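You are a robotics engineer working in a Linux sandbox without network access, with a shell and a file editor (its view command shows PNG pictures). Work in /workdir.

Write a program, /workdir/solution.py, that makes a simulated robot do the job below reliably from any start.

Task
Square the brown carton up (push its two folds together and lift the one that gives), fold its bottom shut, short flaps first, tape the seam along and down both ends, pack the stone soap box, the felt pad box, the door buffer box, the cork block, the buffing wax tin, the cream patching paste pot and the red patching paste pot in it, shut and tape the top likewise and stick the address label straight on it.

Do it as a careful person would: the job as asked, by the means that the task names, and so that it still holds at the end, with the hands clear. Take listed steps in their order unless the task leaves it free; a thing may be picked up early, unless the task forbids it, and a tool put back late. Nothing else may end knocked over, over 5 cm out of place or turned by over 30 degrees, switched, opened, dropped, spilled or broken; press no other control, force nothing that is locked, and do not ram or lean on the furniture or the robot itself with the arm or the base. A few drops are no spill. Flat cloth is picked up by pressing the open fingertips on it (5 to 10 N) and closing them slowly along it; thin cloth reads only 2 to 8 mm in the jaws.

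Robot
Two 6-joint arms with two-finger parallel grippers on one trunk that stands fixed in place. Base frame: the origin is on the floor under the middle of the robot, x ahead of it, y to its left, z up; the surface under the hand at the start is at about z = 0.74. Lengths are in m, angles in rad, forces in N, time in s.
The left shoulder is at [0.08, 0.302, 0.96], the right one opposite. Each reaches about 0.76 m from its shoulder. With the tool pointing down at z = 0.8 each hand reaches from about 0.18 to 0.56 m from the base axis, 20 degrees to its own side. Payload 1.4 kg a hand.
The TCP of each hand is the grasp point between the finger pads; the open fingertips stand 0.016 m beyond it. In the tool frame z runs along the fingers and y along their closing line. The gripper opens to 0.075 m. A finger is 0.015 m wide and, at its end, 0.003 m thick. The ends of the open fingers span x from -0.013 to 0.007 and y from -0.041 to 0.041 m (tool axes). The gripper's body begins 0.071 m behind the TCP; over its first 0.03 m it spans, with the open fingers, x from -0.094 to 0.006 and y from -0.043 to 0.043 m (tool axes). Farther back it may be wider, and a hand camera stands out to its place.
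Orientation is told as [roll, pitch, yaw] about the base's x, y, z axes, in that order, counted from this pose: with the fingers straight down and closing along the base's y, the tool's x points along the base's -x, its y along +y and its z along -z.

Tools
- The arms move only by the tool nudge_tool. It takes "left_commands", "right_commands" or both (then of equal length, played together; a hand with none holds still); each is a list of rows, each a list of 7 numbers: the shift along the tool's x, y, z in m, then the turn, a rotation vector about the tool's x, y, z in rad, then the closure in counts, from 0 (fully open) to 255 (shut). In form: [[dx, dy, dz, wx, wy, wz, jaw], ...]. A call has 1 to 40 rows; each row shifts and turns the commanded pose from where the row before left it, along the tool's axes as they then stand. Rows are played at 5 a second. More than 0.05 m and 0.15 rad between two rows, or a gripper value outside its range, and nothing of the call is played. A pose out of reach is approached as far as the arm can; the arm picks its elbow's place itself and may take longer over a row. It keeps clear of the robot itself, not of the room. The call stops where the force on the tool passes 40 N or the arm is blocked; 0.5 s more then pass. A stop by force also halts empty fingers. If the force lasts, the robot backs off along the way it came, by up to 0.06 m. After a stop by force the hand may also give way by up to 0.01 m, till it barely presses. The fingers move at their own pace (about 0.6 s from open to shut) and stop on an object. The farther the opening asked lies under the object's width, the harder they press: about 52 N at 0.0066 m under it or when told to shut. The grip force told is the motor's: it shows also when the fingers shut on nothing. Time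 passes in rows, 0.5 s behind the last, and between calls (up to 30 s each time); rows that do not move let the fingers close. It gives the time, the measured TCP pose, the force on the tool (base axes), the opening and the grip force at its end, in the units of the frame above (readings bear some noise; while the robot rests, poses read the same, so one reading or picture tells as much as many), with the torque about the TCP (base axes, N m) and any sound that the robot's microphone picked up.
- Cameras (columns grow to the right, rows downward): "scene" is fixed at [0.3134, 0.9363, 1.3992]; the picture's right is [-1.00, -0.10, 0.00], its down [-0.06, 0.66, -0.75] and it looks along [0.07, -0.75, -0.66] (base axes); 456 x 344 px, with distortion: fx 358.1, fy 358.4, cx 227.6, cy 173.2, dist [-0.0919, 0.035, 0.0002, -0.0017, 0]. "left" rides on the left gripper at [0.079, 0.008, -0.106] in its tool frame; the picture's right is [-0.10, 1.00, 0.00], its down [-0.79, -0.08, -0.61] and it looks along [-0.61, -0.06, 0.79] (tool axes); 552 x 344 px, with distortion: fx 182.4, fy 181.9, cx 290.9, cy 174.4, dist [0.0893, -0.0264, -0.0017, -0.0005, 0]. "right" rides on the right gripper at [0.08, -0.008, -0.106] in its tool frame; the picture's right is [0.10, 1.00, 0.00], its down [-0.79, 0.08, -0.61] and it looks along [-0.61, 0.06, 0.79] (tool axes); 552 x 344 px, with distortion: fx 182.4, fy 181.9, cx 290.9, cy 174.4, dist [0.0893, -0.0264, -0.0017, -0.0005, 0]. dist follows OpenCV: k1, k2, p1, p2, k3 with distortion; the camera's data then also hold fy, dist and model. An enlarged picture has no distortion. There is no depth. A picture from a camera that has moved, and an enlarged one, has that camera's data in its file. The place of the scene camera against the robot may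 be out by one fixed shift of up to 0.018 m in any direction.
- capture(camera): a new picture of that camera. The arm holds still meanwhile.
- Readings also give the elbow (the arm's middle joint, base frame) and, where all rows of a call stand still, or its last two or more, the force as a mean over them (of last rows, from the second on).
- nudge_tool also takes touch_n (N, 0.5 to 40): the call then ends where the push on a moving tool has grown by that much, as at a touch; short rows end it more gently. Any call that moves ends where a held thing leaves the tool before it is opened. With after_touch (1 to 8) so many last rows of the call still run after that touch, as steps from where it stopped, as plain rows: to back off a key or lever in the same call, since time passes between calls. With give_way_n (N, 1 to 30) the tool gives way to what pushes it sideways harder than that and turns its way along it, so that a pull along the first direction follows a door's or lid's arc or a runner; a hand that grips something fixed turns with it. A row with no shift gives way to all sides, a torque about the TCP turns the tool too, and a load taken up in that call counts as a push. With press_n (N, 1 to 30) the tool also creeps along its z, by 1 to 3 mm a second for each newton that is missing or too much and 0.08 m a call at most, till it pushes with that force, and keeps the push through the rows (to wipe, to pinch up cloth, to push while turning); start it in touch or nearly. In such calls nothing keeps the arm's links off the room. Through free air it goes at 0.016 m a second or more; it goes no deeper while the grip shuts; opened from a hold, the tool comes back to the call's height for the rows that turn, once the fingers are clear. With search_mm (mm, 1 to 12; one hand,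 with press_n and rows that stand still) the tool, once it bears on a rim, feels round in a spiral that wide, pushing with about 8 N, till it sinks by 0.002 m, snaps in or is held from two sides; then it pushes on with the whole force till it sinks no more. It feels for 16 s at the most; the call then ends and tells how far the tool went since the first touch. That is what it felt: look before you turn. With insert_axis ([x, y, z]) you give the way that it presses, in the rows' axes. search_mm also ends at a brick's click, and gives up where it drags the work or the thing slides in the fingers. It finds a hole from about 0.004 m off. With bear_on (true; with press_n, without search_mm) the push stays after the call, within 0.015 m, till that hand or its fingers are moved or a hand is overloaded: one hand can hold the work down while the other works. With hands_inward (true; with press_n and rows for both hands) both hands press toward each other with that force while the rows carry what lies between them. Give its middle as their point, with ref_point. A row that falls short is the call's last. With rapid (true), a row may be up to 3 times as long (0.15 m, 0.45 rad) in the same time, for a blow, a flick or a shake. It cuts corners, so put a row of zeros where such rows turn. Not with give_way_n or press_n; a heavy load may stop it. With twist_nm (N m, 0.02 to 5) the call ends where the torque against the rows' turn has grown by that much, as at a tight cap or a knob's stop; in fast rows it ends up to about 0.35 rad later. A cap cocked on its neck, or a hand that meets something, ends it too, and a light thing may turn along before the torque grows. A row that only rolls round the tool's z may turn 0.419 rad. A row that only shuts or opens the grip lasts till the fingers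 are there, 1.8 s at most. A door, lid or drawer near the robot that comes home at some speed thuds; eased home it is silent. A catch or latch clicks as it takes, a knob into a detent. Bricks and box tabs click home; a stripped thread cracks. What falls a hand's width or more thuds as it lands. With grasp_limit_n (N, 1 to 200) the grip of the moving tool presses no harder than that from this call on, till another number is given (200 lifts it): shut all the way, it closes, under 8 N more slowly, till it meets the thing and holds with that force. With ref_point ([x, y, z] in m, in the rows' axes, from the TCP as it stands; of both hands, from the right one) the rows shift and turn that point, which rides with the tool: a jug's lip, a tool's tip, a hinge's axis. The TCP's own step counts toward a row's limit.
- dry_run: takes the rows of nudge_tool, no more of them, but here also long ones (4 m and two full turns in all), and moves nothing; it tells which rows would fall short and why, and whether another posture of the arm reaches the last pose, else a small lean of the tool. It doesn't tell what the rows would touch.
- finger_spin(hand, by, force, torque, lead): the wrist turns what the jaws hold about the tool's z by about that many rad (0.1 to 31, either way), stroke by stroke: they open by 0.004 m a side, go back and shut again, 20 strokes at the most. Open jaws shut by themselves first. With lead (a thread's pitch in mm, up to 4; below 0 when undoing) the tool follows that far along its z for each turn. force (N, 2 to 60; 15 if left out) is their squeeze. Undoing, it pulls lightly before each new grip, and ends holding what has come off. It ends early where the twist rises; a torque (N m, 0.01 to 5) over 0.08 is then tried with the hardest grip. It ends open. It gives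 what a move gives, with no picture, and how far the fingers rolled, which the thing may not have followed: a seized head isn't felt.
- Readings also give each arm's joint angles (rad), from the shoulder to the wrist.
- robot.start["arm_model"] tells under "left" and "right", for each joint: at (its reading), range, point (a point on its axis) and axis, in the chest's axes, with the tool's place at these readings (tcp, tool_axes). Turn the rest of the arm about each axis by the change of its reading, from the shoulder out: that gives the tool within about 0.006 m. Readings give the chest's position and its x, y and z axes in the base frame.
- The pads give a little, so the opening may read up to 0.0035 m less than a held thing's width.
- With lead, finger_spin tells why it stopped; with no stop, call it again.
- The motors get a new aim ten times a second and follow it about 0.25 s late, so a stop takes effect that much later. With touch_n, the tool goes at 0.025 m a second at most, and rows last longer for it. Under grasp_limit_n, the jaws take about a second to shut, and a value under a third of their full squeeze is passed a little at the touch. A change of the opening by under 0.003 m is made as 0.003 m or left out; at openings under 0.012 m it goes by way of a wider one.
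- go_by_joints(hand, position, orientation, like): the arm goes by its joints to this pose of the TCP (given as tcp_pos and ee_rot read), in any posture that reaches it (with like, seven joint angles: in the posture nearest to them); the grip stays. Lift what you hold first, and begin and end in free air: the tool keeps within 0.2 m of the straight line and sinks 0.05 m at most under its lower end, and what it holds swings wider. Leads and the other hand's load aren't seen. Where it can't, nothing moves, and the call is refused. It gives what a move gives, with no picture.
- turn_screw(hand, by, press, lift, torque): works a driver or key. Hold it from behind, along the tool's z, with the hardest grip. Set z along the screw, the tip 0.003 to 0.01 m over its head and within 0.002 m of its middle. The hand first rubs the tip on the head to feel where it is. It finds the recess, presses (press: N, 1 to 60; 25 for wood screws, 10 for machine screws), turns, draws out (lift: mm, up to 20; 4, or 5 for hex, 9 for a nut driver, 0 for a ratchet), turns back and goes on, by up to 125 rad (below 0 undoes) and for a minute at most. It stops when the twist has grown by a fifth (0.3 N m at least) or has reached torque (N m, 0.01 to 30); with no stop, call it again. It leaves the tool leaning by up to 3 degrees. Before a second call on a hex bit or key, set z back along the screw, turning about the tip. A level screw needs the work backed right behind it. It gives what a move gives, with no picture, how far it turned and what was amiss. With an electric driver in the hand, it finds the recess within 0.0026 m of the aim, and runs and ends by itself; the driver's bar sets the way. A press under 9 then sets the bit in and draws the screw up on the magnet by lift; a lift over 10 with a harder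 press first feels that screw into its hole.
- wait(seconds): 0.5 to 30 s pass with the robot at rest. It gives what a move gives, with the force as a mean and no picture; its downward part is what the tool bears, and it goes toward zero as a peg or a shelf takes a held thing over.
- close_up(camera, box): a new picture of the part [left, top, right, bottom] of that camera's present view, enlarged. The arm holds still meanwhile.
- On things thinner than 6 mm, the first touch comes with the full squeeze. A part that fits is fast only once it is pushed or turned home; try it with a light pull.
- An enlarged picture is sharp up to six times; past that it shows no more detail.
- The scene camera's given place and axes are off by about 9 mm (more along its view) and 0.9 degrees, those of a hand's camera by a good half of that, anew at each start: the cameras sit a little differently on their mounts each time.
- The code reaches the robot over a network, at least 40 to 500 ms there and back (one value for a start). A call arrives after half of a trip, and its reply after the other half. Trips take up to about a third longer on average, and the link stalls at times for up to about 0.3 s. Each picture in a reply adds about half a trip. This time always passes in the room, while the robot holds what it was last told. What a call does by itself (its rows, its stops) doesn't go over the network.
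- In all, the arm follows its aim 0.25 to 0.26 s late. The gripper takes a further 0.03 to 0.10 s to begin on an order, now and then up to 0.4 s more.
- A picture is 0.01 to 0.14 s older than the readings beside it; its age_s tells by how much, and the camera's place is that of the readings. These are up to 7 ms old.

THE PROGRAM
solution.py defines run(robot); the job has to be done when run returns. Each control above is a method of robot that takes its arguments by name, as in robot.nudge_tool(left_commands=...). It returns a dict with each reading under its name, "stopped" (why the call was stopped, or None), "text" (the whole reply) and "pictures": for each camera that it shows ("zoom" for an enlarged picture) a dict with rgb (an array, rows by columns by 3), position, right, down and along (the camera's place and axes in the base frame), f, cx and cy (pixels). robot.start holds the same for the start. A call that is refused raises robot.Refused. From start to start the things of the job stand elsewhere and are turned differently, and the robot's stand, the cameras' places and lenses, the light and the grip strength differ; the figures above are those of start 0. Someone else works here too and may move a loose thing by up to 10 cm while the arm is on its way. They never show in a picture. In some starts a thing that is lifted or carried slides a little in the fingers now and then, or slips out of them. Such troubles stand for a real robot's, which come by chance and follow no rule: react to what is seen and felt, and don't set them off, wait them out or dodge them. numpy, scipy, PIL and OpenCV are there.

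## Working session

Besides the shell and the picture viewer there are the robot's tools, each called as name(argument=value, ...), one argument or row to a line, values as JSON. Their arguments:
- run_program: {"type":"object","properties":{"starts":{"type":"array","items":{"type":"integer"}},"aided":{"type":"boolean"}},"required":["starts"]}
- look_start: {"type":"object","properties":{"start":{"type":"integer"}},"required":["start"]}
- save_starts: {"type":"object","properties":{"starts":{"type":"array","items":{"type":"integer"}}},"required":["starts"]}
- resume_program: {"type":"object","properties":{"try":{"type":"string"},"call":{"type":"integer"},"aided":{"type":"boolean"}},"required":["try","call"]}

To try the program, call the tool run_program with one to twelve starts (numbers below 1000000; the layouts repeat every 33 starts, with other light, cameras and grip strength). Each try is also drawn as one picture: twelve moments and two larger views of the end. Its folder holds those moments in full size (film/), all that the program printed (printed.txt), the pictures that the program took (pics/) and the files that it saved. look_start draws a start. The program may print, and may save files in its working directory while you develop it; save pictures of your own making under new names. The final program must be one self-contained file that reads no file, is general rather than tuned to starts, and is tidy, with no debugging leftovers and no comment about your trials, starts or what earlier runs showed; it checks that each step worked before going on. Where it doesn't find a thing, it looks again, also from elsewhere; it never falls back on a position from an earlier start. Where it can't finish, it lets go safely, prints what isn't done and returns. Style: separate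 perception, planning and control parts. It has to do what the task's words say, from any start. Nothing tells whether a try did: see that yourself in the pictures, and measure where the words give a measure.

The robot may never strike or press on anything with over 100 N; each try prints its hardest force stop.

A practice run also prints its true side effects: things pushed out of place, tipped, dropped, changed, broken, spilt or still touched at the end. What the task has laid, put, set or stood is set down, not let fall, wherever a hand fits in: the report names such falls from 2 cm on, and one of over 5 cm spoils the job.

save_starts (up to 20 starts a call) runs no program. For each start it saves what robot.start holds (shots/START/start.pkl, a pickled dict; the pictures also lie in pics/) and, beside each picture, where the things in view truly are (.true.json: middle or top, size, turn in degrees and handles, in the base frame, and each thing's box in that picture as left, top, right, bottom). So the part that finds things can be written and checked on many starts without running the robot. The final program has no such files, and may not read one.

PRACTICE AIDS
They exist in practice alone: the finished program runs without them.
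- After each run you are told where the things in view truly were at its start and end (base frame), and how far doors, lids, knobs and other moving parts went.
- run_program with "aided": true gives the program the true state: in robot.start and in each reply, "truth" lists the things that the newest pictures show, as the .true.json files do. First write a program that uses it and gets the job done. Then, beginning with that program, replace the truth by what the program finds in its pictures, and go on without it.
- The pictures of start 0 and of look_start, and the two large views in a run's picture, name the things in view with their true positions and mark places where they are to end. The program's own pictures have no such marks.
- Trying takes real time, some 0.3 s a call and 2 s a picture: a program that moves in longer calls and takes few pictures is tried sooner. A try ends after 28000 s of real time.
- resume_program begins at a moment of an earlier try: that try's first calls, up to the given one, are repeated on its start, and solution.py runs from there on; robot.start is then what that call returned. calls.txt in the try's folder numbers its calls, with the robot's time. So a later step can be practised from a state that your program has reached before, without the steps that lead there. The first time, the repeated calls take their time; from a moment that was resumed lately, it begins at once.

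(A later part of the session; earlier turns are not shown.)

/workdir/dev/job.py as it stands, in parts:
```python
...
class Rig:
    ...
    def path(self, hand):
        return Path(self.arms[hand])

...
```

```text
truly, parts that move: brown carton back bottom flap turns from 90 (shut) to 0 (open) degrees: 0 at the start, 0 to 90.6 on the way, 90 at the end; brown carton front bottom flap turns from 90 (shut) to 0 (open) degrees: 0 at the start, 0 to 90.6 on the way, 90 at the end; brown carton left bottom flap turns from 90 (shut) to 0 (open) degrees: 0 at the start, 0 to 153.2 on the way, 89.7 at the end; brown carton right bottom flap turns from 90 (shut) to 0 (open) degrees: -0 at the start, -0 to 155.6 on the way, 89.7 at the end; brown carton back wall turns from 90 (shut) to 0 (open) degrees: 178 at the start, 45 to 178 on the way, 90.3 at the end; brown carton left wall turns from 90 (shut) to 0 (open) degrees: 2 at the start, 2 to 135 on the way, 89.7 at the end; brown carton right wall turns from 90 (shut) to 0 (open) degrees: 2 at the start, 2 to 135 on the way, 89.7 at the end; brown carton right top flap turns from 90 (shut) to 0 (open) degrees: -0 at the start, -85.1 to 146.2 on the way, 90 at the end
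Done at 55 s: find the things.
Done at 150 s: make room.
Done at 238 s: square the carton up.
Done at 266 s: stand it up.
Done at 366 s: fold its bottom shut.
Done at 460 s: tape the bottom.
Done at 505 s: turn it over.
Done at 746 s: pack it.
Done at 843 s: fold its top shut.
Done at 935 s: tape the top.
Done at 976 s: put the tape gun back.
Done at 1043 s: stick the label on.

start 161: the program ran to its end; ended at 1007 s after 468 calls; force stops 0; side effects: none; picture: runs/135_start161/film.png
truly, at the start (base frame, m): brown carton middle [0.481, 0.24, 0.742], turned -76.0 degrees; stone soap box middle [0.406, 0.541, 0.754], turned -98.0 degrees; brown carton inside top [0.437, 0.229, 0.818], turned -76.0 degrees; felt pad box middle [0.479, 0.542, 0.756], turned 102.0 degrees; door buffer box middle [0.641, 0.327, 0.752], turned -178.0 degrees; cork block middle [0.628, 0.492, 0.753], turned 6.0 degrees; buffing wax tin middle [0.354, 0.397, 0.755], turned 94.0 degrees; patching paste pot middle [0.274, 0.32, 0.76], turned -70.0 degrees; patching paste pot middle [0.461, 0.433, 0.76], turned 145.0 degrees; address label middle [0.461, -0.348, 0.815], turned -99.0 degrees; brown carton left bottom flap middle [0.39, 0.254, 0.748], turned to 0.0 degrees (shut 90.0, open 0.0); brown carton back bottom flap middle [0.431, 0.073, 0.751], turned to 0.0 degrees (shut 90.0, open 0.0); brown carton left wall middle [0.472, 0.274, 0.748], turned to 2.0 degrees (shut 90.0, open 0.0); brown carton front bottom flap middle [0.394, 0.219, 0.742], turned to 0.0 degrees (shut 90.0, open 0.0); brown carton left top flap middle [0.555, 0.295, 0.748], turned to 0.0 degrees (shut 90.0, open 0.0); brown carton back wall middle [0.517, 0.095, 0.751], turned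 to 178.0 degrees (shut 90.0, open 0.0)
truly, at the end (base frame, m): brown carton middle [0.51, 0.074, 0.792], turned -88.0 degrees; stone soap box middle [0.403, 0.008, 0.761], turned 91.0 degrees; brown carton inside top [0.433, 0.071, 0.748], turned -88.0 degrees; felt pad box middle [0.393, 0.08, 0.762], turned -88.0 degrees; door buffer box middle [0.466, 0.142, 0.76], turned 90.0 degrees; cork block middle [0.478, 0.001, 0.76], turned -168.0 degrees; buffing wax tin middle [0.471, 0.079, 0.758], turned -9.0 degrees; patching paste pot middle [0.394, 0.073, 0.797], turned 147.0 degrees; patching paste pot middle [0.47, 0.074, 0.793], turned 43.0 degrees; address label middle [0.397, 0.072, 0.845], turned 3.0 degrees; brown carton left top flap middle [0.431, 0.142, 0.838], turned to 91.3 degrees (shut 90.0, open 0.0); brown carton left wall middle [0.429, 0.18, 0.792], turned to 88.3 degrees (shut 90.0, open 0.0); label feeder middle [0.487, -0.352, 0.777], turned -99.0 degrees; brown carton back top flap middle [0.395, 0.065, 0.843], turned to 90.2 degrees (shut 90.0, open 0.0); brown carton front top flap middle [0.472, 0.072, 0.843], turned to 90.3 degrees (shut 90.0, open 0.0); red tape gun middle [0.456, -0.167, 0.769], turned 7.0 degrees
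truly, parts that move: brown carton left bottom flap turns from 90 (shut) to 0 (open) degrees: 0 at the start, 0 to 154.5 on the way, 89.7 at the end; brown carton back bottom flap turns from 90 (shut) to 0 (open) degrees: 0 at the start, 0 to 90.5 on the way, 90 at the end; brown carton left wall turns from 90 (shut) to 0 (open) degrees: 2 at the start, 2 to 135 on the way, 88.3 at the end; brown carton front bottom flap turns from 90 (shut) to 0 (open) degrees: 0 at the start, 0 to 90.5 on the way, 90.3 at the end; brown carton left top flap turns from 90 (shut) to 0 (open) degrees: 0 at the start, -86.7 to 150.7 on the way, 91.3 at the end; brown carton back wall turns from 90 (shut) to 0 (open) degrees: 178 at the start, 45 to 178 on the way, 91.7 at the end; brown carton right bottom flap turns from 90 (shut) to 0 (open) degrees: -0 at the start, -0 to 154.9 on the way, 89.7 at the end; brown carton right wall turns from 90 (shut) to 0 (open) degrees: 2 at the start, 2 to 135 on the way, 88.3 at the end
Done at 55 s: find the things.
Done at 108 s: make room.
Done at 168 s: square the carton up.
Done at 201 s: stand it up.
Done at 300 s: fold its bottom shut.
Done at 395 s: tape the bottom.
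Done at 438 s: turn it over.
Done at 710 s: pack it.
Done at 806 s: fold its top shut.
Done at 899 s: tape the top.
Done at 938 s: put the tape gun back.
Done at 1001 s: stick the label on.

start 162: the program ran to its end; ended at 1087 s after 543 calls; force stops 0; side effects: none; picture: runs/135_start162/film.png
truly, at the start (base frame, m): stone soap box middle [0.455, 0.514, 0.754], turned -117.0 degrees; brown carton inside top [0.421, 0.089, 0.818], turned -96.0 degrees; felt pad box middle [0.369, 0.364, 0.756], turned 102.0 degrees; door buffer box middle [0.642, 0.114, 0.752], turned 93.0 degrees; cork block middle [0.55, 0.257, 0.753], turned -29.0 degrees; buffing wax tin middle [0.364, 0.269, 0.755], turned -88.0 degrees; patching paste pot middle [0.509, 0.366, 0.76], turned -25.0 degrees; patching paste pot middle [0.46, 0.272, 0.76], turned 75.0 degrees; address label middle [0.43, -0.423, 0.815], turned -99.0 degrees; brown carton back bottom flap middle [0.363, -0.056, 0.751], turned to 0.0 degrees (shut 90.0, open 0.0); brown carton front bottom flap middle [0.377, 0.094, 0.742], turned to 0.0 degrees (shut 90.0, open 0.0); brown carton left bottom flap middle [0.385, 0.128, 0.748], turned to 0.0 degrees (shut 90.0, open 0.0); brown carton back wall middle [0.451, -0.064, 0.751], turned to 178.0 degrees (shut 90.0, open 0.0); brown carton left wall middle [0.469, 0.12, 0.748], turned to 2.0 degrees (shut 90.0, open 0.0); brown carton back top flap middle [0.539, -0.073, 0.751], turned to 0.0 degrees (shut 90.0, open 0.0); brown carton left top flap middle [0.554, 0.111, 0.748], turned to 0.0 degrees (shut 90.0, open 0.0)
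truly, at the end (base frame, m): brown carton middle [0.528, 0.065, 0.792], turned -90.0 degrees; stone soap box middle [0.417, 0.007, 0.761], turned 87.0 degrees; brown carton inside top [0.452, 0.065, 0.748], turned -90.0 degrees; felt pad box middle [0.412, 0.08, 0.762], turned -91.0 degrees; door buffer box middle [0.486, 0.142, 0.76], turned 89.0 degrees; cork block middle [0.491, 0.009, 0.76], turned -171.0 degrees; buffing wax tin middle [0.496, 0.073, 0.758], turned 111.0 degrees; patching paste pot middle [0.409, 0.072, 0.797], turned -133.0 degrees; patching paste pot middle [0.485, 0.07, 0.793], turned 0.0 degrees; address label middle [0.418, 0.062, 0.845], turned 1.0 degrees; brown carton left top flap middle [0.452, 0.136, 0.838], turned to 91.4 degrees (shut 90.0, open 0.0); label feeder middle [0.456, -0.427, 0.777], turned -99.0 degrees; red tape gun middle [0.456, -0.272, 0.769], turned 7.0 degrees; brown carton left wall middle [0.451, 0.175, 0.792], turned to 88.5 degrees (shut 90.0, open 0.0); brown carton back top flap middle [0.413, 0.061, 0.843], turned to 90.1 degrees (shut 90.0, open 0.0); brown carton front top flap middle [0.49, 0.065, 0.843], turned to 90.2 degrees (shut 90.0, open 0.0)
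truly, parts that move: brown carton back bottom flap turns from 90 (shut) to 0 (open) degrees: 0 at the start, 0 to 90.5 on the way, 90 at the end; brown carton front bottom flap turns from 90 (shut) to 0 (open) degrees: 0 at the start, 0 to 90.5 on the way, 90.3 at the end; brown carton left bottom flap turns from 90 (shut) to 0 (open) degrees: 0 at the start, 0 to 152.5 on the way, 89.7 at the end; brown carton back wall turns from 90 (shut) to 0 (open) degrees: 178 at the start, 45 to 178 on the way, 91.5 at the end; brown carton left wall turns from 90 (shut) to 0 (open) degrees: 2 at the start, 2 to 135 on the way, 88.5 at the end; brown carton back top flap turns from 90 (shut) to 0 (open) degrees: 0 at the start, -1.6 to 90.4 on the way, 90.1 at the end; brown carton left top flap turns from 90 (shut) to 0 (open) degrees: 0 at the start, -87.1 to 150.8 on the way, 91.4 at the end; brown carton right bottom flap turns from 90 (shut) to 0 (open) degrees: -0 at the start, -0 to 155.8 on the way, 89.7 at the end
Done at 52 s: find the things.
Done at 174 s: make room.
Done at 232 s: square the carton up.
Done at 255 s: stand it up.
Done at 354 s: fold its bottom shut.
Done at 448 s: tape the bottom.
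Done at 492 s: turn it over.
Recovering at 659 s: what the left hand held has left it.
Recovering at 718 s: what the left hand held has left it.
Done at 784 s: pack it.
Done at 881 s: fold its top shut.
Done at 974 s: tape the top.
Done at 1014 s: put the tape gun back.
Done at 1082 s: stick the label on.

start 163: the program ran to its end; ended at 1165 s after 513 calls; force stops 0; side effects: none; picture: runs/135_start163/film.png
truly, at the start (base frame, m): brown carton middle [0.353, 0.133, 0.742], turned -86.0 degrees; stone soap box middle [0.349, 0.559, 0.754], turned 122.0 degrees; brown carton inside top [0.308, 0.129, 0.818], turned -86.0 degrees; felt pad box middle [0.61, 0.344, 0.756], turned 179.0 degrees; door buffer box middle [0.518, 0.261, 0.752], turned 126.0 degrees; cork block middle [0.592, 0.05, 0.753], turned -136.0 degrees; buffing wax tin middle [0.288, 0.31, 0.755], turned 179.0 degrees; patching paste pot middle [0.363, 0.364, 0.76], turned -145.0 degrees; patching paste pot middle [0.481, 0.377, 0.76], turned -39.0 degrees; address label middle [0.411, -0.415, 0.815], turned -71.0 degrees; brown carton back bottom flap middle [0.275, -0.023, 0.751], turned to 0.0 degrees (shut 90.0, open 0.0); brown carton back wall middle [0.364, -0.017, 0.751], turned to 178.0 degrees (shut 90.0, open 0.0); brown carton front bottom flap middle [0.264, 0.126, 0.742], turned to 0.0 degrees (shut 90.0, open 0.0); brown carton left bottom flap middle [0.265, 0.162, 0.748], turned to 0.0 degrees (shut 90.0, open 0.0); brown carton left wall middle [0.35, 0.168, 0.748], turned to 2.0 degrees (shut 90.0, open 0.0); brown carton back top flap middle [0.452, -0.01, 0.751], turned to 0.0 degrees (shut 90.0, open 0.0)
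truly, at the end (base frame, m): brown carton middle [0.516, 0.065, 0.792], turned -85.0 degrees; stone soap box middle [0.408, -0.009, 0.761], turned -92.0 degrees; brown carton inside top [0.44, 0.058, 0.748], turned -85.0 degrees; felt pad box middle [0.396, 0.072, 0.762], turned 94.0 degrees; door buffer box middle [0.466, 0.133, 0.76], turned 93.0 degrees; cork block middle [0.486, -0.006, 0.76], turned -163.0 degrees; buffing wax tin middle [0.477, 0.069, 0.758], turned 64.0 degrees; patching paste pot middle [0.399, 0.058, 0.797], turned 109.0 degrees; patching paste pot middle [0.475, 0.066, 0.793], turned -126.0 degrees; address label middle [0.411, 0.056, 0.845], turned 5.0 degrees; label feeder middle [0.435, -0.406, 0.777], turned -71.0 degrees; brown carton left top flap middle [0.435, 0.129, 0.838], turned to 91.2 degrees (shut 90.0, open 0.0); brown carton left wall middle [0.43, 0.166, 0.792], turned to 87.5 degrees (shut 90.0, open 0.0); red tape gun middle [0.402, -0.221, 0.769], turned 7.0 degrees; brown carton back top flap middle [0.402, 0.048, 0.843], turned to 90.1 degrees (shut 90.0, open 0.0); brown carton front top flap middle [0.478, 0.062, 0.843], turned to 90.2 degrees (shut 90.0, open 0.0)
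truly, parts that move: brown carton back bottom flap turns from 90 (shut) to 0 (open) degrees: 0 at the start, 0 to 90.4 on the way, 90 at the end; brown carton back wall turns from 90 (shut) to 0 (open) degrees: 178 at the start, 45 to 178 on the way, 92.5 at the end; brown carton front bottom flap turns from 90 (shut) to 0 (open) degrees: 0 at the start, 0 to 90.4 on the way, 90 at the end; brown carton left bottom flap turns from 90 (shut) to 0 (open) degrees: 0 at the start, 0 to 153.3 on the way, 89.7 at the end; brown carton left wall turns from 90 (shut) to 0 (open) degrees: 2 at the start, 2 to 135 on the way, 87.5 at the end; brown carton back top flap turns from 90 (shut) to 0 (open) degrees: 0 at the start, 0 to 90.4 on the way, 90.1 at the end; brown carton left top flap turns from 90 (shut) to 0 (open) degrees: 0 at the start, -86.4 to 150.8 on the way, 91.2 at the end; brown carton front top flap turns from 90 (shut) to 0 (open) degrees: 0 at the start, 0 to 90.4 on the way, 90.2 at the end
Done at 64 s: find the things.
Done at 169 s: make room.
Done at 245 s: square the carton up.
Done at 275 s: stand it up.
Done at 384 s: fold its bottom shut.
Done at 490 s: tape the bottom.
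Done at 538 s: turn it over.
Done at 818 s: pack it.
Done at 924 s: fold its top shut.
Done at 1024 s: tape the top.
Done at 1088 s: put the tape gun back.
Done at 1158 s: stick the label on.

start 164: the program ran to its end; ended at 1126 s after 508 calls; force stops 0; side effects: none; picture: runs/135_start164/film.png
truly, at the start (base frame, m): brown carton middle [0.396, 0.081, 0.742], turned -110.0 degrees; stone soap box middle [0.32, 0.477, 0.754], turned 38.0 degrees; brown carton inside top [0.354, 0.096, 0.818], turned -110.0 degrees; felt pad box middle [0.533, 0.27, 0.756], turned 67.0 degrees; door buffer box middle [0.46, 0.515, 0.752], turned 64.0 degrees; cork block middle [0.658, 0.309, 0.753], turned -55.0 degrees; buffing wax tin middle [0.294, 0.293, 0.755], turned -113.0 degrees; patching paste pot middle [0.383, 0.318, 0.76], turned 152.0 degrees; patching paste pot middle [0.612, 0.094, 0.76], turned 44.0 degrees; address label middle [0.447, -0.459, 0.815], turned -67.0 degrees; brown carton back bottom flap middle [0.261, -0.03, 0.751], turned to 0.0 degrees (shut 90.0, open 0.0); brown carton back wall middle [0.345, -0.06, 0.751], turned to 178.0 degrees (shut 90.0, open 0.0); brown carton front bottom flap middle [0.312, 0.111, 0.742], turned to 0.0 degrees (shut 90.0, open 0.0); brown carton left bottom flap middle [0.328, 0.143, 0.748], turned to 0.0 degrees (shut 90.0, open 0.0); brown carton back top flap middle [0.429, -0.09, 0.751], turned to 0.0 degrees (shut 90.0, open 0.0); brown carton left wall middle [0.408, 0.114, 0.748], turned to 2.0 degrees (shut 90.0, open 0.0)
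truly, at the end (base frame, m): brown carton middle [0.512, 0.077, 0.792], turned -88.0 degrees; stone soap box middle [0.405, 0.008, 0.761], turned -93.0 degrees; brown carton inside top [0.435, 0.074, 0.748], turned -88.0 degrees; felt pad box middle [0.396, 0.088, 0.762], turned -86.0 degrees; door buffer box middle [0.466, 0.15, 0.76], turned -90.0 degrees; cork block middle [0.481, 0.008, 0.76], turned -167.0 degrees; buffing wax tin middle [0.473, 0.08, 0.758], turned 165.0 degrees; patching paste pot middle [0.396, 0.075, 0.797], turned 56.0 degrees; patching paste pot middle [0.474, 0.073, 0.793], turned -23.0 degrees; address label middle [0.4, 0.075, 0.845], turned 0.0 degrees; brown carton left top flap middle [0.434, 0.145, 0.838], turned to 91.3 degrees (shut 90.0, open 0.0); red tape gun middle [0.405, -0.272, 0.769], turned 7.0 degrees; brown carton left wall middle [0.431, 0.183, 0.792], turned to 87.4 degrees (shut 90.0, open 0.0); label feeder middle [0.471, -0.448, 0.777], turned -67.0 degrees; brown carton back top flap middle [0.397, 0.066, 0.843], turned to 90.2 degrees (shut 90.0, open 0.0); brown carton front top flap middle [0.474, 0.075, 0.843], turned to 90.2 degrees (shut 90.0, open 0.0)
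truly, parts that move: brown carton back bottom flap turns from 90 (shut) to 0 (open) degrees: 0 at the start, 0 to 90.4 on the way, 90 at the end; brown carton back wall turns from 90 (shut) to 0 (open) degrees: 178 at the start, 45 to 178 on the way, 92.6 at the end; brown carton front bottom flap turns from 90 (shut) to 0 (open) degrees: 0 at the start, 0 to 90.4 on the way, 90 at the end; brown carton left bottom flap turns from 90 (shut) to 0 (open) degrees: 0 at the start, 0 to 153.8 on the way, 89.7 at the end; brown carton back top flap turns from 90 (shut) to 0 (open) degrees: 0 at the start, 0 to 90.4 on the way, 90.2 at the end; brown carton left wall turns from 90 (shut) to 0 (open) degrees: 2 at the start, 2 to 135 on the way, 87.4 at the end; brown carton right top flap turns from 90 (shut) to 0 (open) degrees: -0 at the start, -87.3 to 146.2 on the way, 89.9 at the end; brown carton left top flap turns from 90 (shut) to 0 (open) degrees: 0 at the start, -87.1 to 150.8 on the way, 91.3 at the end
Done at 63 s: find the things.
Done at 169 s: make room.
Done at 231 s: square the carton up.
Done at 261 s: stand it up.
Done at 371 s: fold its bottom shut.
Done at 469 s: tape the bottom.
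Done at 516 s: turn it over.
Done at 800 s: pack it.
Done at 906 s: fold its top shut.
Done at 1004 s: tape the top.
Done at 1047 s: put the tape gun back.
Done at 1119 s: stick the label on.

start 165: the program ran to its end; ended at 1229 s after 600 calls; force stops 0; side effects: none; picture: runs/135_start165/film.png
truly, at the start (base frame, m): brown carton middle [0.524, 0.149, 0.742], turned -98.0 degrees; stone soap box middle [0.393, 0.456, 0.754], turned 95.0 degrees; brown carton inside top [0.479, 0.155, 0.818], turned -98.0 degrees; felt pad box middle [0.63, 0.489, 0.756], turned 123.0 degrees; door buffer box middle [0.712, 0.297, 0.752], turned -74.0 degrees; cork block middle [0.512, 0.465, 0.753], turned -77.0 degrees; buffing wax tin middle [0.443, 0.357, 0.755], turned -114.0 degrees; patching paste pot middle [0.518, 0.586, 0.76], turned 57.0 degrees; patching paste pot middle [0.315, 0.327, 0.76], turned 96.0 degrees; address label middle [0.481, -0.379, 0.815], turned -108.0 degrees; brown carton back bottom flap middle [0.415, 0.013, 0.751], turned to 0.0 degrees (shut 90.0, open 0.0); brown carton left bottom flap middle [0.444, 0.195, 0.748], turned to 0.0 degrees (shut 90.0, open 0.0); brown carton front bottom flap middle [0.436, 0.161, 0.742], turned to 0.0 degrees (shut 90.0, open 0.0); brown carton back wall middle [0.503, 0.001, 0.751], turned to 178.0 degrees (shut 90.0, open 0.0); brown carton left wall middle [0.528, 0.184, 0.748], turned to 2.0 degrees (shut 90.0, open 0.0); red tape gun middle [0.454, -0.219, 0.769], turned 7.0 degrees
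truly, at the end (base frame, m): brown carton middle [0.501, 0.062, 0.792], turned -68.0 degrees; stone soap box middle [0.423, -0.037, 0.761], turned -71.0 degrees; felt pad box middle [0.388, 0.028, 0.762], turned 111.0 degrees; door buffer box middle [0.352, 0.388, 0.76], turned -46.0 degrees; cork block middle [0.512, 0.465, 0.753], turned -77.0 degrees; buffing wax tin middle [0.443, 0.357, 0.755], turned -114.0 degrees; patching paste pot middle [0.518, 0.586, 0.76], turned 57.0 degrees; patching paste pot middle [0.315, 0.327, 0.76], turned 96.0 degrees; address label middle [0.481, -0.379, 0.815], turned -108.0 degrees; brown carton left top flap middle [0.377, 0.16, 0.864], turned to -49.8 degrees (shut 90.0, open 0.0); label feeder middle [0.506, -0.387, 0.777], turned -108.0 degrees; brown carton right top flap middle [0.486, -0.1, 0.863], turned to -50.8 degrees (shut 90.0, open 0.0); brown carton left wall middle [0.389, 0.134, 0.792], turned to 87.5 degrees (shut 90.0, open 0.0); brown carton front top flap middle [0.501, 0.062, 0.881], turned to 1.1 degrees (shut 90.0, open 0.0); brown carton back top flap middle [0.362, -0.001, 0.881], turned to 0.9 degrees (shut 90.0, open 0.0); red tape gun middle [0.459, -0.571, 0.769], turned 49.0 degrees
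truly, parts that move: brown carton back bottom flap turns from 90 (shut) to 0 (open) degrees: 0 at the start, 0 to 90.4 on the way, 90.1 at the end; brown carton left bottom flap turns from 90 (shut) to 0 (open) degrees: 0 at the start, 0 to 153.8 on the way, 89.9 at the end; brown carton front bottom flap turns from 90 (shut) to 0 (open) degrees: 0 at the start, 0 to 90.4 on the way, 90.2 at the end; brown carton back wall turns from 90 (shut) to 0 (open) degrees: 178 at the start, 45 to 178 on the way, 92.5 at the end; brown carton left wall turns from 90 (shut) to 0 (open) degrees: 2 at the start, 2 to 135 on the way, 87.5 at the end; brown carton left top flap turns from 90 (shut) to 0 (open) degrees: 0 at the start, -86.5 to 0 on the way, -49.8 at the end; brown carton right bottom flap turns from 90 (shut) to 0 (open) degrees: -0 at the start, -0 to 154.5 on the way, 89.9 at the end; brown carton right wall turns from 90 (shut) to 0 (open) degrees: 2 at the start, 2 to 135 on the way, 87.5 at the end
Done at 58 s: find the things.
Done at 113 s: make room.
Done at 202 s: square the carton up.
Done at 231 s: stand it up.
Done at 334 s: fold its bottom shut.
Done at 435 s: tape the bottom.
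Done at 481 s: turn it over.
Stopped: the goods can't all be packed. Not done: pack it, fold its top shut, tape the top, put the tape gun back, stick the label on.

start 166: the program ran to its end; ended at 1069 s after 499 calls; force stops 0; side effects: none; picture: runs/135_start166/film.png
truly, at the start (base frame, m): stone soap box middle [0.422, 0.422, 0.754], turned 178.0 degrees; brown carton inside top [0.39, 0.155, 0.818], turned -90.0 degrees; felt pad box middle [0.292, 0.308, 0.756], turned 32.0 degrees; door buffer box middle [0.597, 0.415, 0.752], turned -49.0 degrees; cork block middle [0.643, 0.331, 0.753], turned 111.0 degrees; buffing wax tin middle [0.41, 0.313, 0.755], turned -139.0 degrees; patching paste pot middle [0.401, 0.526, 0.76], turned -107.0 degrees; patching paste pot middle [0.518, 0.424, 0.76], turned 69.0 degrees; address label middle [0.51, -0.365, 0.815], turned -90.0 degrees; brown carton back bottom flap middle [0.346, 0.005, 0.751], turned to 0.0 degrees (shut 90.0, open 0.0); brown carton back wall middle [0.435, 0.005, 0.751], turned to 178.0 degrees (shut 90.0, open 0.0); brown carton left bottom flap middle [0.35, 0.19, 0.748], turned to 0.0 degrees (shut 90.0, open 0.0); brown carton front bottom flap middle [0.346, 0.155, 0.742], turned to 0.0 degrees (shut 90.0, open 0.0); brown carton left wall middle [0.435, 0.19, 0.748], turned to 2.0 degrees (shut 90.0, open 0.0); brown carton back top flap middle [0.524, 0.005, 0.751], turned to 0.0 degrees (shut 90.0, open 0.0); red tape gun middle [0.454, -0.219, 0.769], turned 7.0 degrees
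truly, at the end (base frame, m): brown carton middle [0.507, 0.083, 0.792], turned -82.0 degrees; stone soap box middle [0.403, 0.003, 0.761], turned 92.0 degrees; brown carton inside top [0.431, 0.072, 0.748], turned -82.0 degrees; felt pad box middle [0.39, 0.074, 0.761], turned -82.0 degrees; door buffer box middle [0.454, 0.148, 0.76], turned -84.0 degrees; cork block middle [0.478, 0.015, 0.76], turned 19.0 degrees; buffing wax tin middle [0.462, 0.083, 0.758], turned 140.0 degrees; patching paste pot middle [0.389, 0.072, 0.797], turned 136.0 degrees; patching paste pot middle [0.464, 0.082, 0.793], turned -17.0 degrees; address label middle [0.393, 0.071, 0.845], turned 8.0 degrees; brown carton left top flap middle [0.422, 0.142, 0.838], turned to 91.4 degrees (shut 90.0, open 0.0); brown carton left wall middle [0.415, 0.18, 0.792], turned to 87.4 degrees (shut 90.0, open 0.0); red tape gun middle [0.458, -0.222, 0.769], turned 7.0 degrees; label feeder middle [0.536, -0.365, 0.777], turned -90.0 degrees; brown carton back top flap middle [0.393, 0.061, 0.843], turned to 90.1 degrees (shut 90.0, open 0.0); brown carton front top flap middle [0.469, 0.078, 0.843], turned to 90.2 degrees (shut 90.0, open 0.0)
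truly, parts that move: brown carton back bottom flap turns from 90 (shut) to 0 (open) degrees: 0 at the start, 0 to 90.4 on the way, 90 at the end; brown carton back wall turns from 90 (shut) to 0 (open) degrees: 178 at the start, 45 to 178 on the way, 92.6 at the end; brown carton left bottom flap turns from 90 (shut) to 0 (open) degrees: 0 at the start, 0 to 153.7 on the way, 89.7 at the end; brown carton front bottom flap turns from 90 (shut) to 0 (open) degrees: 0 at the start, 0 to 90.4 on the way, 90.2 at the end; brown carton left wall turns from 90 (shut) to 0 (open) degrees: 2 at the start, 2 to 135 on the way, 87.4 at the end; brown carton back top flap turns from 90 (shut) to 0 (open) degrees: 0 at the start, -1.4 to 90.3 on the way, 90.1 at the end; brown carton left top flap turns from 90 (shut) to 0 (open) degrees: 0 at the start, -88.2 to 150.8 on the way, 91.4 at the end; brown carton front top flap turns from 90 (shut) to 0 (open) degrees: 0 at the start, 0 to 90.4 on the way, 90.2 at the end
Done at 57 s: find the things.
Done at 110 s: make room.
Done at 186 s: square the carton up.
Done at 210 s: stand it up.
Done at 313 s: fold its bottom shut.
Done at 406 s: tape the bottom.
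Done at 451 s: turn it over.
Done at 739 s: pack it.
Done at 839 s: fold its top shut.
Done at 936 s: tape the top.
Done at 993 s: put the tape gun back.
Done at 1063 s: stick the label on.

start 167: the program ran to its end; ended at 1037 s after 497 calls; force stops 0; side effects: none; picture: runs/135_start167/film.png
truly, at the start (base frame, m): stone soap box middle [0.422, 0.505, 0.754], turned -130.0 degrees; brown carton inside top [0.506, 0.157, 0.818], turned -120.0 degrees; felt pad box middle [0.756, 0.399, 0.756], turned -126.0 degrees; door buffer box middle [0.375, 0.29, 0.752], turned -135.0 degrees; cork block middle [0.63, 0.353, 0.753], turned 173.0 degrees; buffing wax tin middle [0.384, 0.395, 0.755], turned -67.0 degrees; patching paste pot middle [0.521, 0.386, 0.76], turned -137.0 degrees; patching paste pot middle [0.326, 0.073, 0.76], turned -157.0 degrees; address label middle [0.536, -0.45, 0.815], turned -63.0 degrees; brown carton front bottom flap middle [0.468, 0.179, 0.742], turned to 0.0 degrees (shut 90.0, open 0.0); brown carton left bottom flap middle [0.489, 0.208, 0.748], turned to 0.0 degrees (shut 90.0, open 0.0); red tape gun middle [0.504, -0.269, 0.769], turned 7.0 degrees; label feeder middle [0.559, -0.438, 0.777], turned -63.0 degrees; brown carton back bottom flap middle [0.392, 0.05, 0.751], turned to 0.0 degrees (shut 90.0, open 0.0); brown carton right bottom flap middle [0.378, 0.018, 0.744], turned to -0.0 degrees (shut 90.0, open 0.0); brown carton left wall middle [0.562, 0.165, 0.748], turned to 2.0 degrees (shut 90.0, open 0.0)
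truly, at the end (base frame, m): brown carton middle [0.503, 0.084, 0.792], turned -88.0 degrees; stone soap box middle [0.396, 0.017, 0.761], turned 87.0 degrees; brown carton inside top [0.427, 0.082, 0.748], turned -88.0 degrees; felt pad box middle [0.387, 0.089, 0.762], turned 93.0 degrees; door buffer box middle [0.46, 0.151, 0.76], turned 89.0 degrees; cork block middle [0.47, 0.022, 0.76], turned 12.0 degrees; buffing wax tin middle [0.467, 0.089, 0.758], turned -167.0 degrees; patching paste pot middle [0.388, 0.085, 0.797], turned 123.0 degrees; patching paste pot middle [0.465, 0.087, 0.793], turned 155.0 degrees; address label middle [0.393, 0.084, 0.845], turned 1.0 degrees; brown carton left top flap middle [0.426, 0.152, 0.838], turned to 91.5 degrees (shut 90.0, open 0.0); brown carton left wall middle [0.423, 0.19, 0.792], turned to 87.4 degrees (shut 90.0, open 0.0); red tape gun middle [0.505, -0.272, 0.769], turned 6.0 degrees; brown carton back top flap middle [0.388, 0.074, 0.843], turned to 90.1 degrees (shut 90.0, open 0.0); brown carton front top flap middle [0.465, 0.083, 0.843], turned to 90.2 degrees (shut 90.0, open 0.0); label feeder middle [0.559, -0.438, 0.777], turned -63.0 degrees
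truly, parts that move: brown carton front bottom flap turns from 90 (shut) to 0 (open) degrees: 0 at the start, 0 to 90.4 on the way, 90.2 at the end; brown carton left bottom flap turns from 90 (shut) to 0 (open) degrees: 0 at the start, 0 to 153.5 on the way, 89.7 at the end; brown carton back bottom flap turns from 90 (shut) to 0 (open) degrees: 0 at the start, 0 to 90.4 on the way, 90 at the end; brown carton right bottom flap turns from 90 (shut) to 0 (open) degrees: -0 at the start, -0 to 154.4 on the way, 89.7 at the end; brown carton left wall turns from 90 (shut) to 0 (open) degrees: 2 at the start, 2 to 135 on the way, 87.4 at the end; brown carton right top flap turns from 90 (shut) to 0 (open) degrees: -0 at the start, -85.3 to 146.2 on the way, 89.9 at the end; brown carton back wall turns from 90 (shut) to 0 (open) degrees: 178 at the start, 45 to 178 on the way, 92.6 at the end; brown carton right wall turns from 90 (shut) to 0 (open) degrees: 2 at the start, 2 to 135 on the way, 87.4 at the end
Done at 53 s: find the things.
Done at 126 s: make room.
Done at 186 s: square the carton up.
Done at 214 s: stand it up.
Done at 315 s: fold its bottom shut.
Done at 407 s: tape the bottom.
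Done at 451 s: turn it over.
Done at 734 s: pack it.
Done at 832 s: fold its top shut.
Done at 926 s: tape the top.
Done at 964 s: put the tape gun back.
Done at 1031 s: stick the label on.
```

```bash
cd /workdir; ls runs/135_start158/film | tr '\n' ' '; python3 - <<'EOF'
import cv2,glob,numpy as np,json,os
rows=[]
for s in (158,159,160,161,162,163,164,166,167):
    z=sorted(glob.glob(f'runs/135_start{s}/pics/*_zoom.png'),key=lambda f:int(os.path.basename(f).split('_')[0]))[-2:]
    ims=[cv2.resize(cv2.imread(f)[::-1,::-1],(330,206),interpolation=cv2.INTER_AREA) for f in z]
    im=np.hstack(ims);cv2.putText(im,str(s),(4,18),0,0.6,(255,0,255),2);rows.append(im)
rows.append(np.zeros_like(rows[0]))
cv2.imwrite('tmp/ends.png',np.vstack([np.hstack(rows[i:i+2]) for i in range(0,10,2)]))
EOF
sed -n '/^25[0-9] /,$p' runs/135_start165/calls.txt | awk '{print $1,$2,$4}' | sed -n '40,130p' | tr '\n' ';'; ls runs/135_start165/pics/*.png | xargs -n1 basename | sed 's/.png//' | tr '\n' ' ' | cut -c700-2400
```

```text
00_0s.png 01_39s.png 02_92s.png 03_130s.png 04_201s.png 05_288s.png 06_363s.png 07_501s.png 08_687s.png 09_908s.png 10_1013s.png 11_1176s.png 289 620.0 nudge_tool;290 621.1 nudge_tool;291 622.1 nudge_tool;292 622.2 capture;293 626.5 nudge_tool;294 627.5 nudge_tool;295 628.6 nudge_tool;296 634.8 nudge_tool;297 637.1 nudge_tool;298 640.6 nudge_tool;299 640.7 capture;300 643.1 nudge_tool;301 644.1 nudge_tool;302 644.2 capture;303 647.7 nudge_tool;304 648.9 nudge_tool;305 649.9 nudge_tool;306 651.2 nudge_tool;307 652.4 nudge_tool;308 653.5 nudge_tool;309 654.9 nudge_tool;310 656.0 nudge_tool;311 659.0 nudge_tool;312 660.9 nudge_tool;313 664.2 nudge_tool;314 665.2 nudge_tool;315 666.3 nudge_tool;316 668.1 nudge_tool;317 671.0 nudge_tool;318 674.6 nudge_tool;319 674.8 capture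;320 676.4 nudge_tool;321 677.5 nudge_tool;322 678.9 nudge_tool;323 682.4 nudge_tool;324 685.0 nudge_tool;325 686.1 nudge_tool;326 688.4 nudge_tool;327 688.5 capture;328 691.7 nudge_tool;329 691.8 capture;330 696.1 nudge_tool;331 696.2 capture;332 699.9 nudge_tool;333 700.0 capture;334 705.1 nudge_tool;335 705.2 close_up;336 705.5 close_up;337 708.5 nudge_tool;338 708.7 capture;339 710.3 nudge_tool;340 711.7 nudge_tool;341 712.8 nudge_tool;342 716.2 nudge_tool;343 719.1 nudge_tool;344 721.4 nudge_tool;345 724.3 nudge_tool;346 724.4 capture;347 727.7 nudge_tool;348 727.8 capture;349 732.1 nudge_tool;350 732.2 capture;351 738.0 nudge_tool;352 738.1 close_up;353 738.3 close_up;354 743.9 nudge_tool;355 745.0 nudge_tool;356 746.0 nudge_tool;357 746.2 capture;358 748.8 nudge_tool;359 752.1 nudge_tool;360 752.2 capture;361 755.7 nudge_tool;362 755.8 capture;363 760.4 nudge_tool;364 760.5 capture;365 765.5 nudge_tool;366 765.6 capture;367 770.2 nudge_tool;368 771.4 nudge_tool;369 772.4 nudge_tool;370 772.5 capture;371 777.6 nudge_tool;372 777.8 close_up;373 778.0 close_up;374 781.1 nudge_tool;375 782.2 nudge_tool;376 782.3 capture;377 784.0 nudge_tool;378 785.0 nudge_tool;379 786.5 nudge_tool;eft 284_left 286_zoom 287_zoom 291_left 293_zoom 294_zoom 298_left 313_left 325_left 327_zoom 328_zoom 332_left 340_left 343_left 361_left 369_left 371_left 373_left 375_left 377_zoom 378_zoom 381_left 389_left 391_left 393_left 395_zoom 396_zoom 401_left 404_left 406_left 408_left 410_left 414_left 416_zoom 417_zoom 420_left 429_left 431_left 433_left 435_left 437_left 439_left 441_left 444_left 446_left 448_zoom 449_zoom 452_left 459_left 461_left 463_left 465_left 468_zoom 469_zoom 473_left 476_left 478_left 480_left 482_left 484_zoom 485_zoom 489_left 491_zoom 492_zoom 494_left 496_zoom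 497_zoom 500_left 508_left 510_left 512_left 514_left 516_left 518_left 520_left 522_left 525_left 527_zoom 528_zoom 530_left 537_left 539_left 541_left 543_left 545_left 547_left 549_left 552_left 554_left 556_zoom 557_zoom 560_left 562_zoom 563_zoom 566_left 573_left 575_left 577_left 579_zoom 580_zoom 585_left 588_left 590_left 592_left 594_left 596_left 598_left 600_left 602_left 606_left 616_left 618_left 620_left 622_left 624_left 626_left 628_left 630_left 632_left 634_zoom 635_zoom 639_left 641_zoom 642_zoom 647_left 649_zoom 650_zoom 
```

View /workdir/tmp/ends.png

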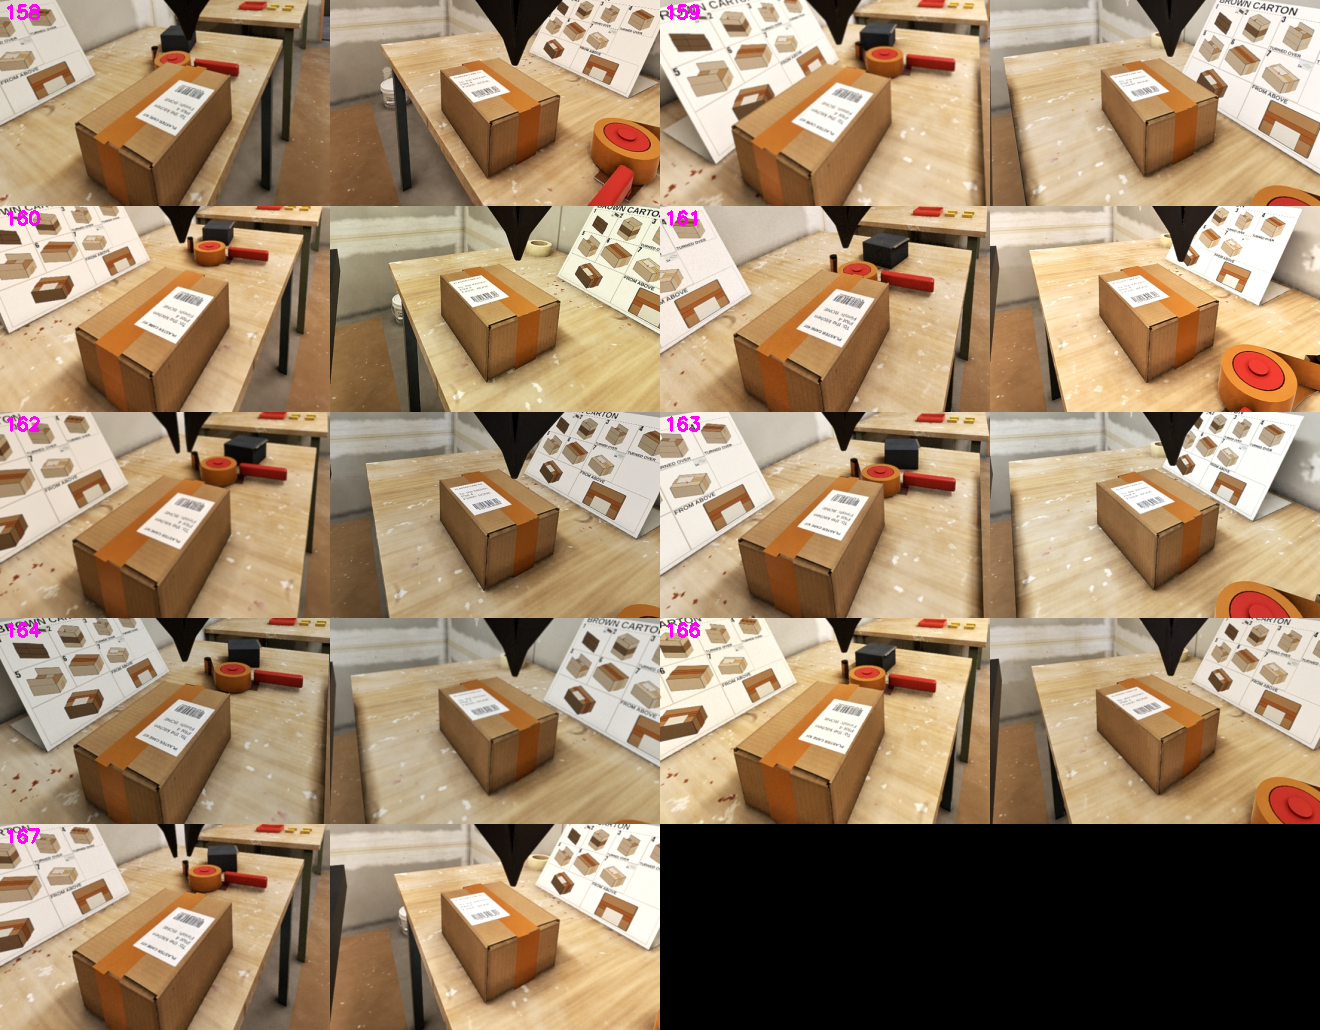

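View /workdir/runs/135_start165/film.png

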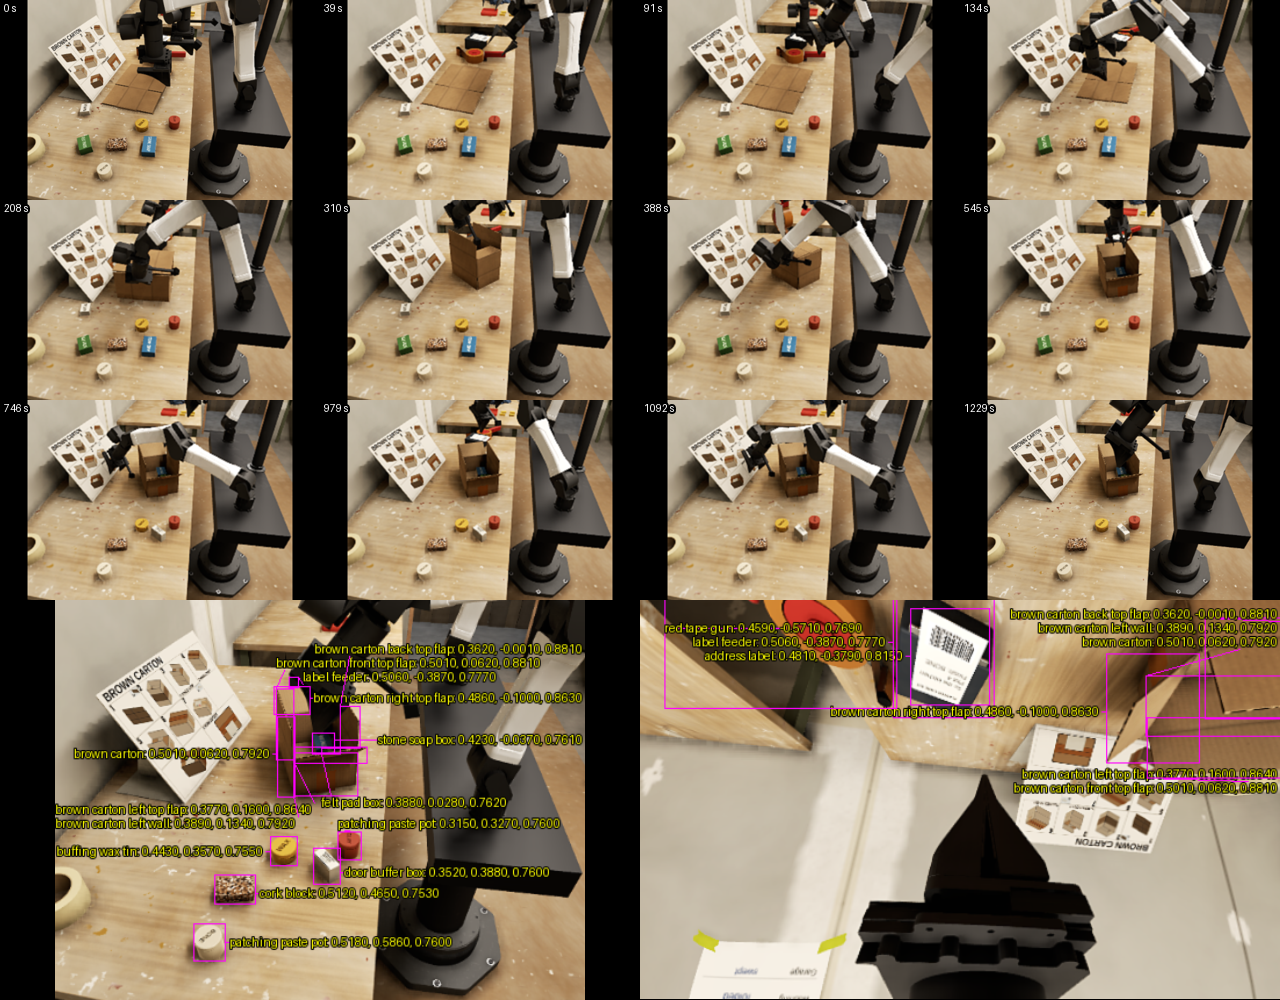

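```bash
cd /workdir && cmp solution.py dev/final_v2.py && echo same && python3 -c "import ast;ast.parse(open('solution.py').read());print('parses')" && wc -l solution.py && grep -nE "open\(|pickle|truth|\.save\(|imwrite|np\.load" solution.py | head -20
```

```text
same
parses
2737 solution.py
472:    """One arm: how its readings differ from the truth, and what it was last told."""
```

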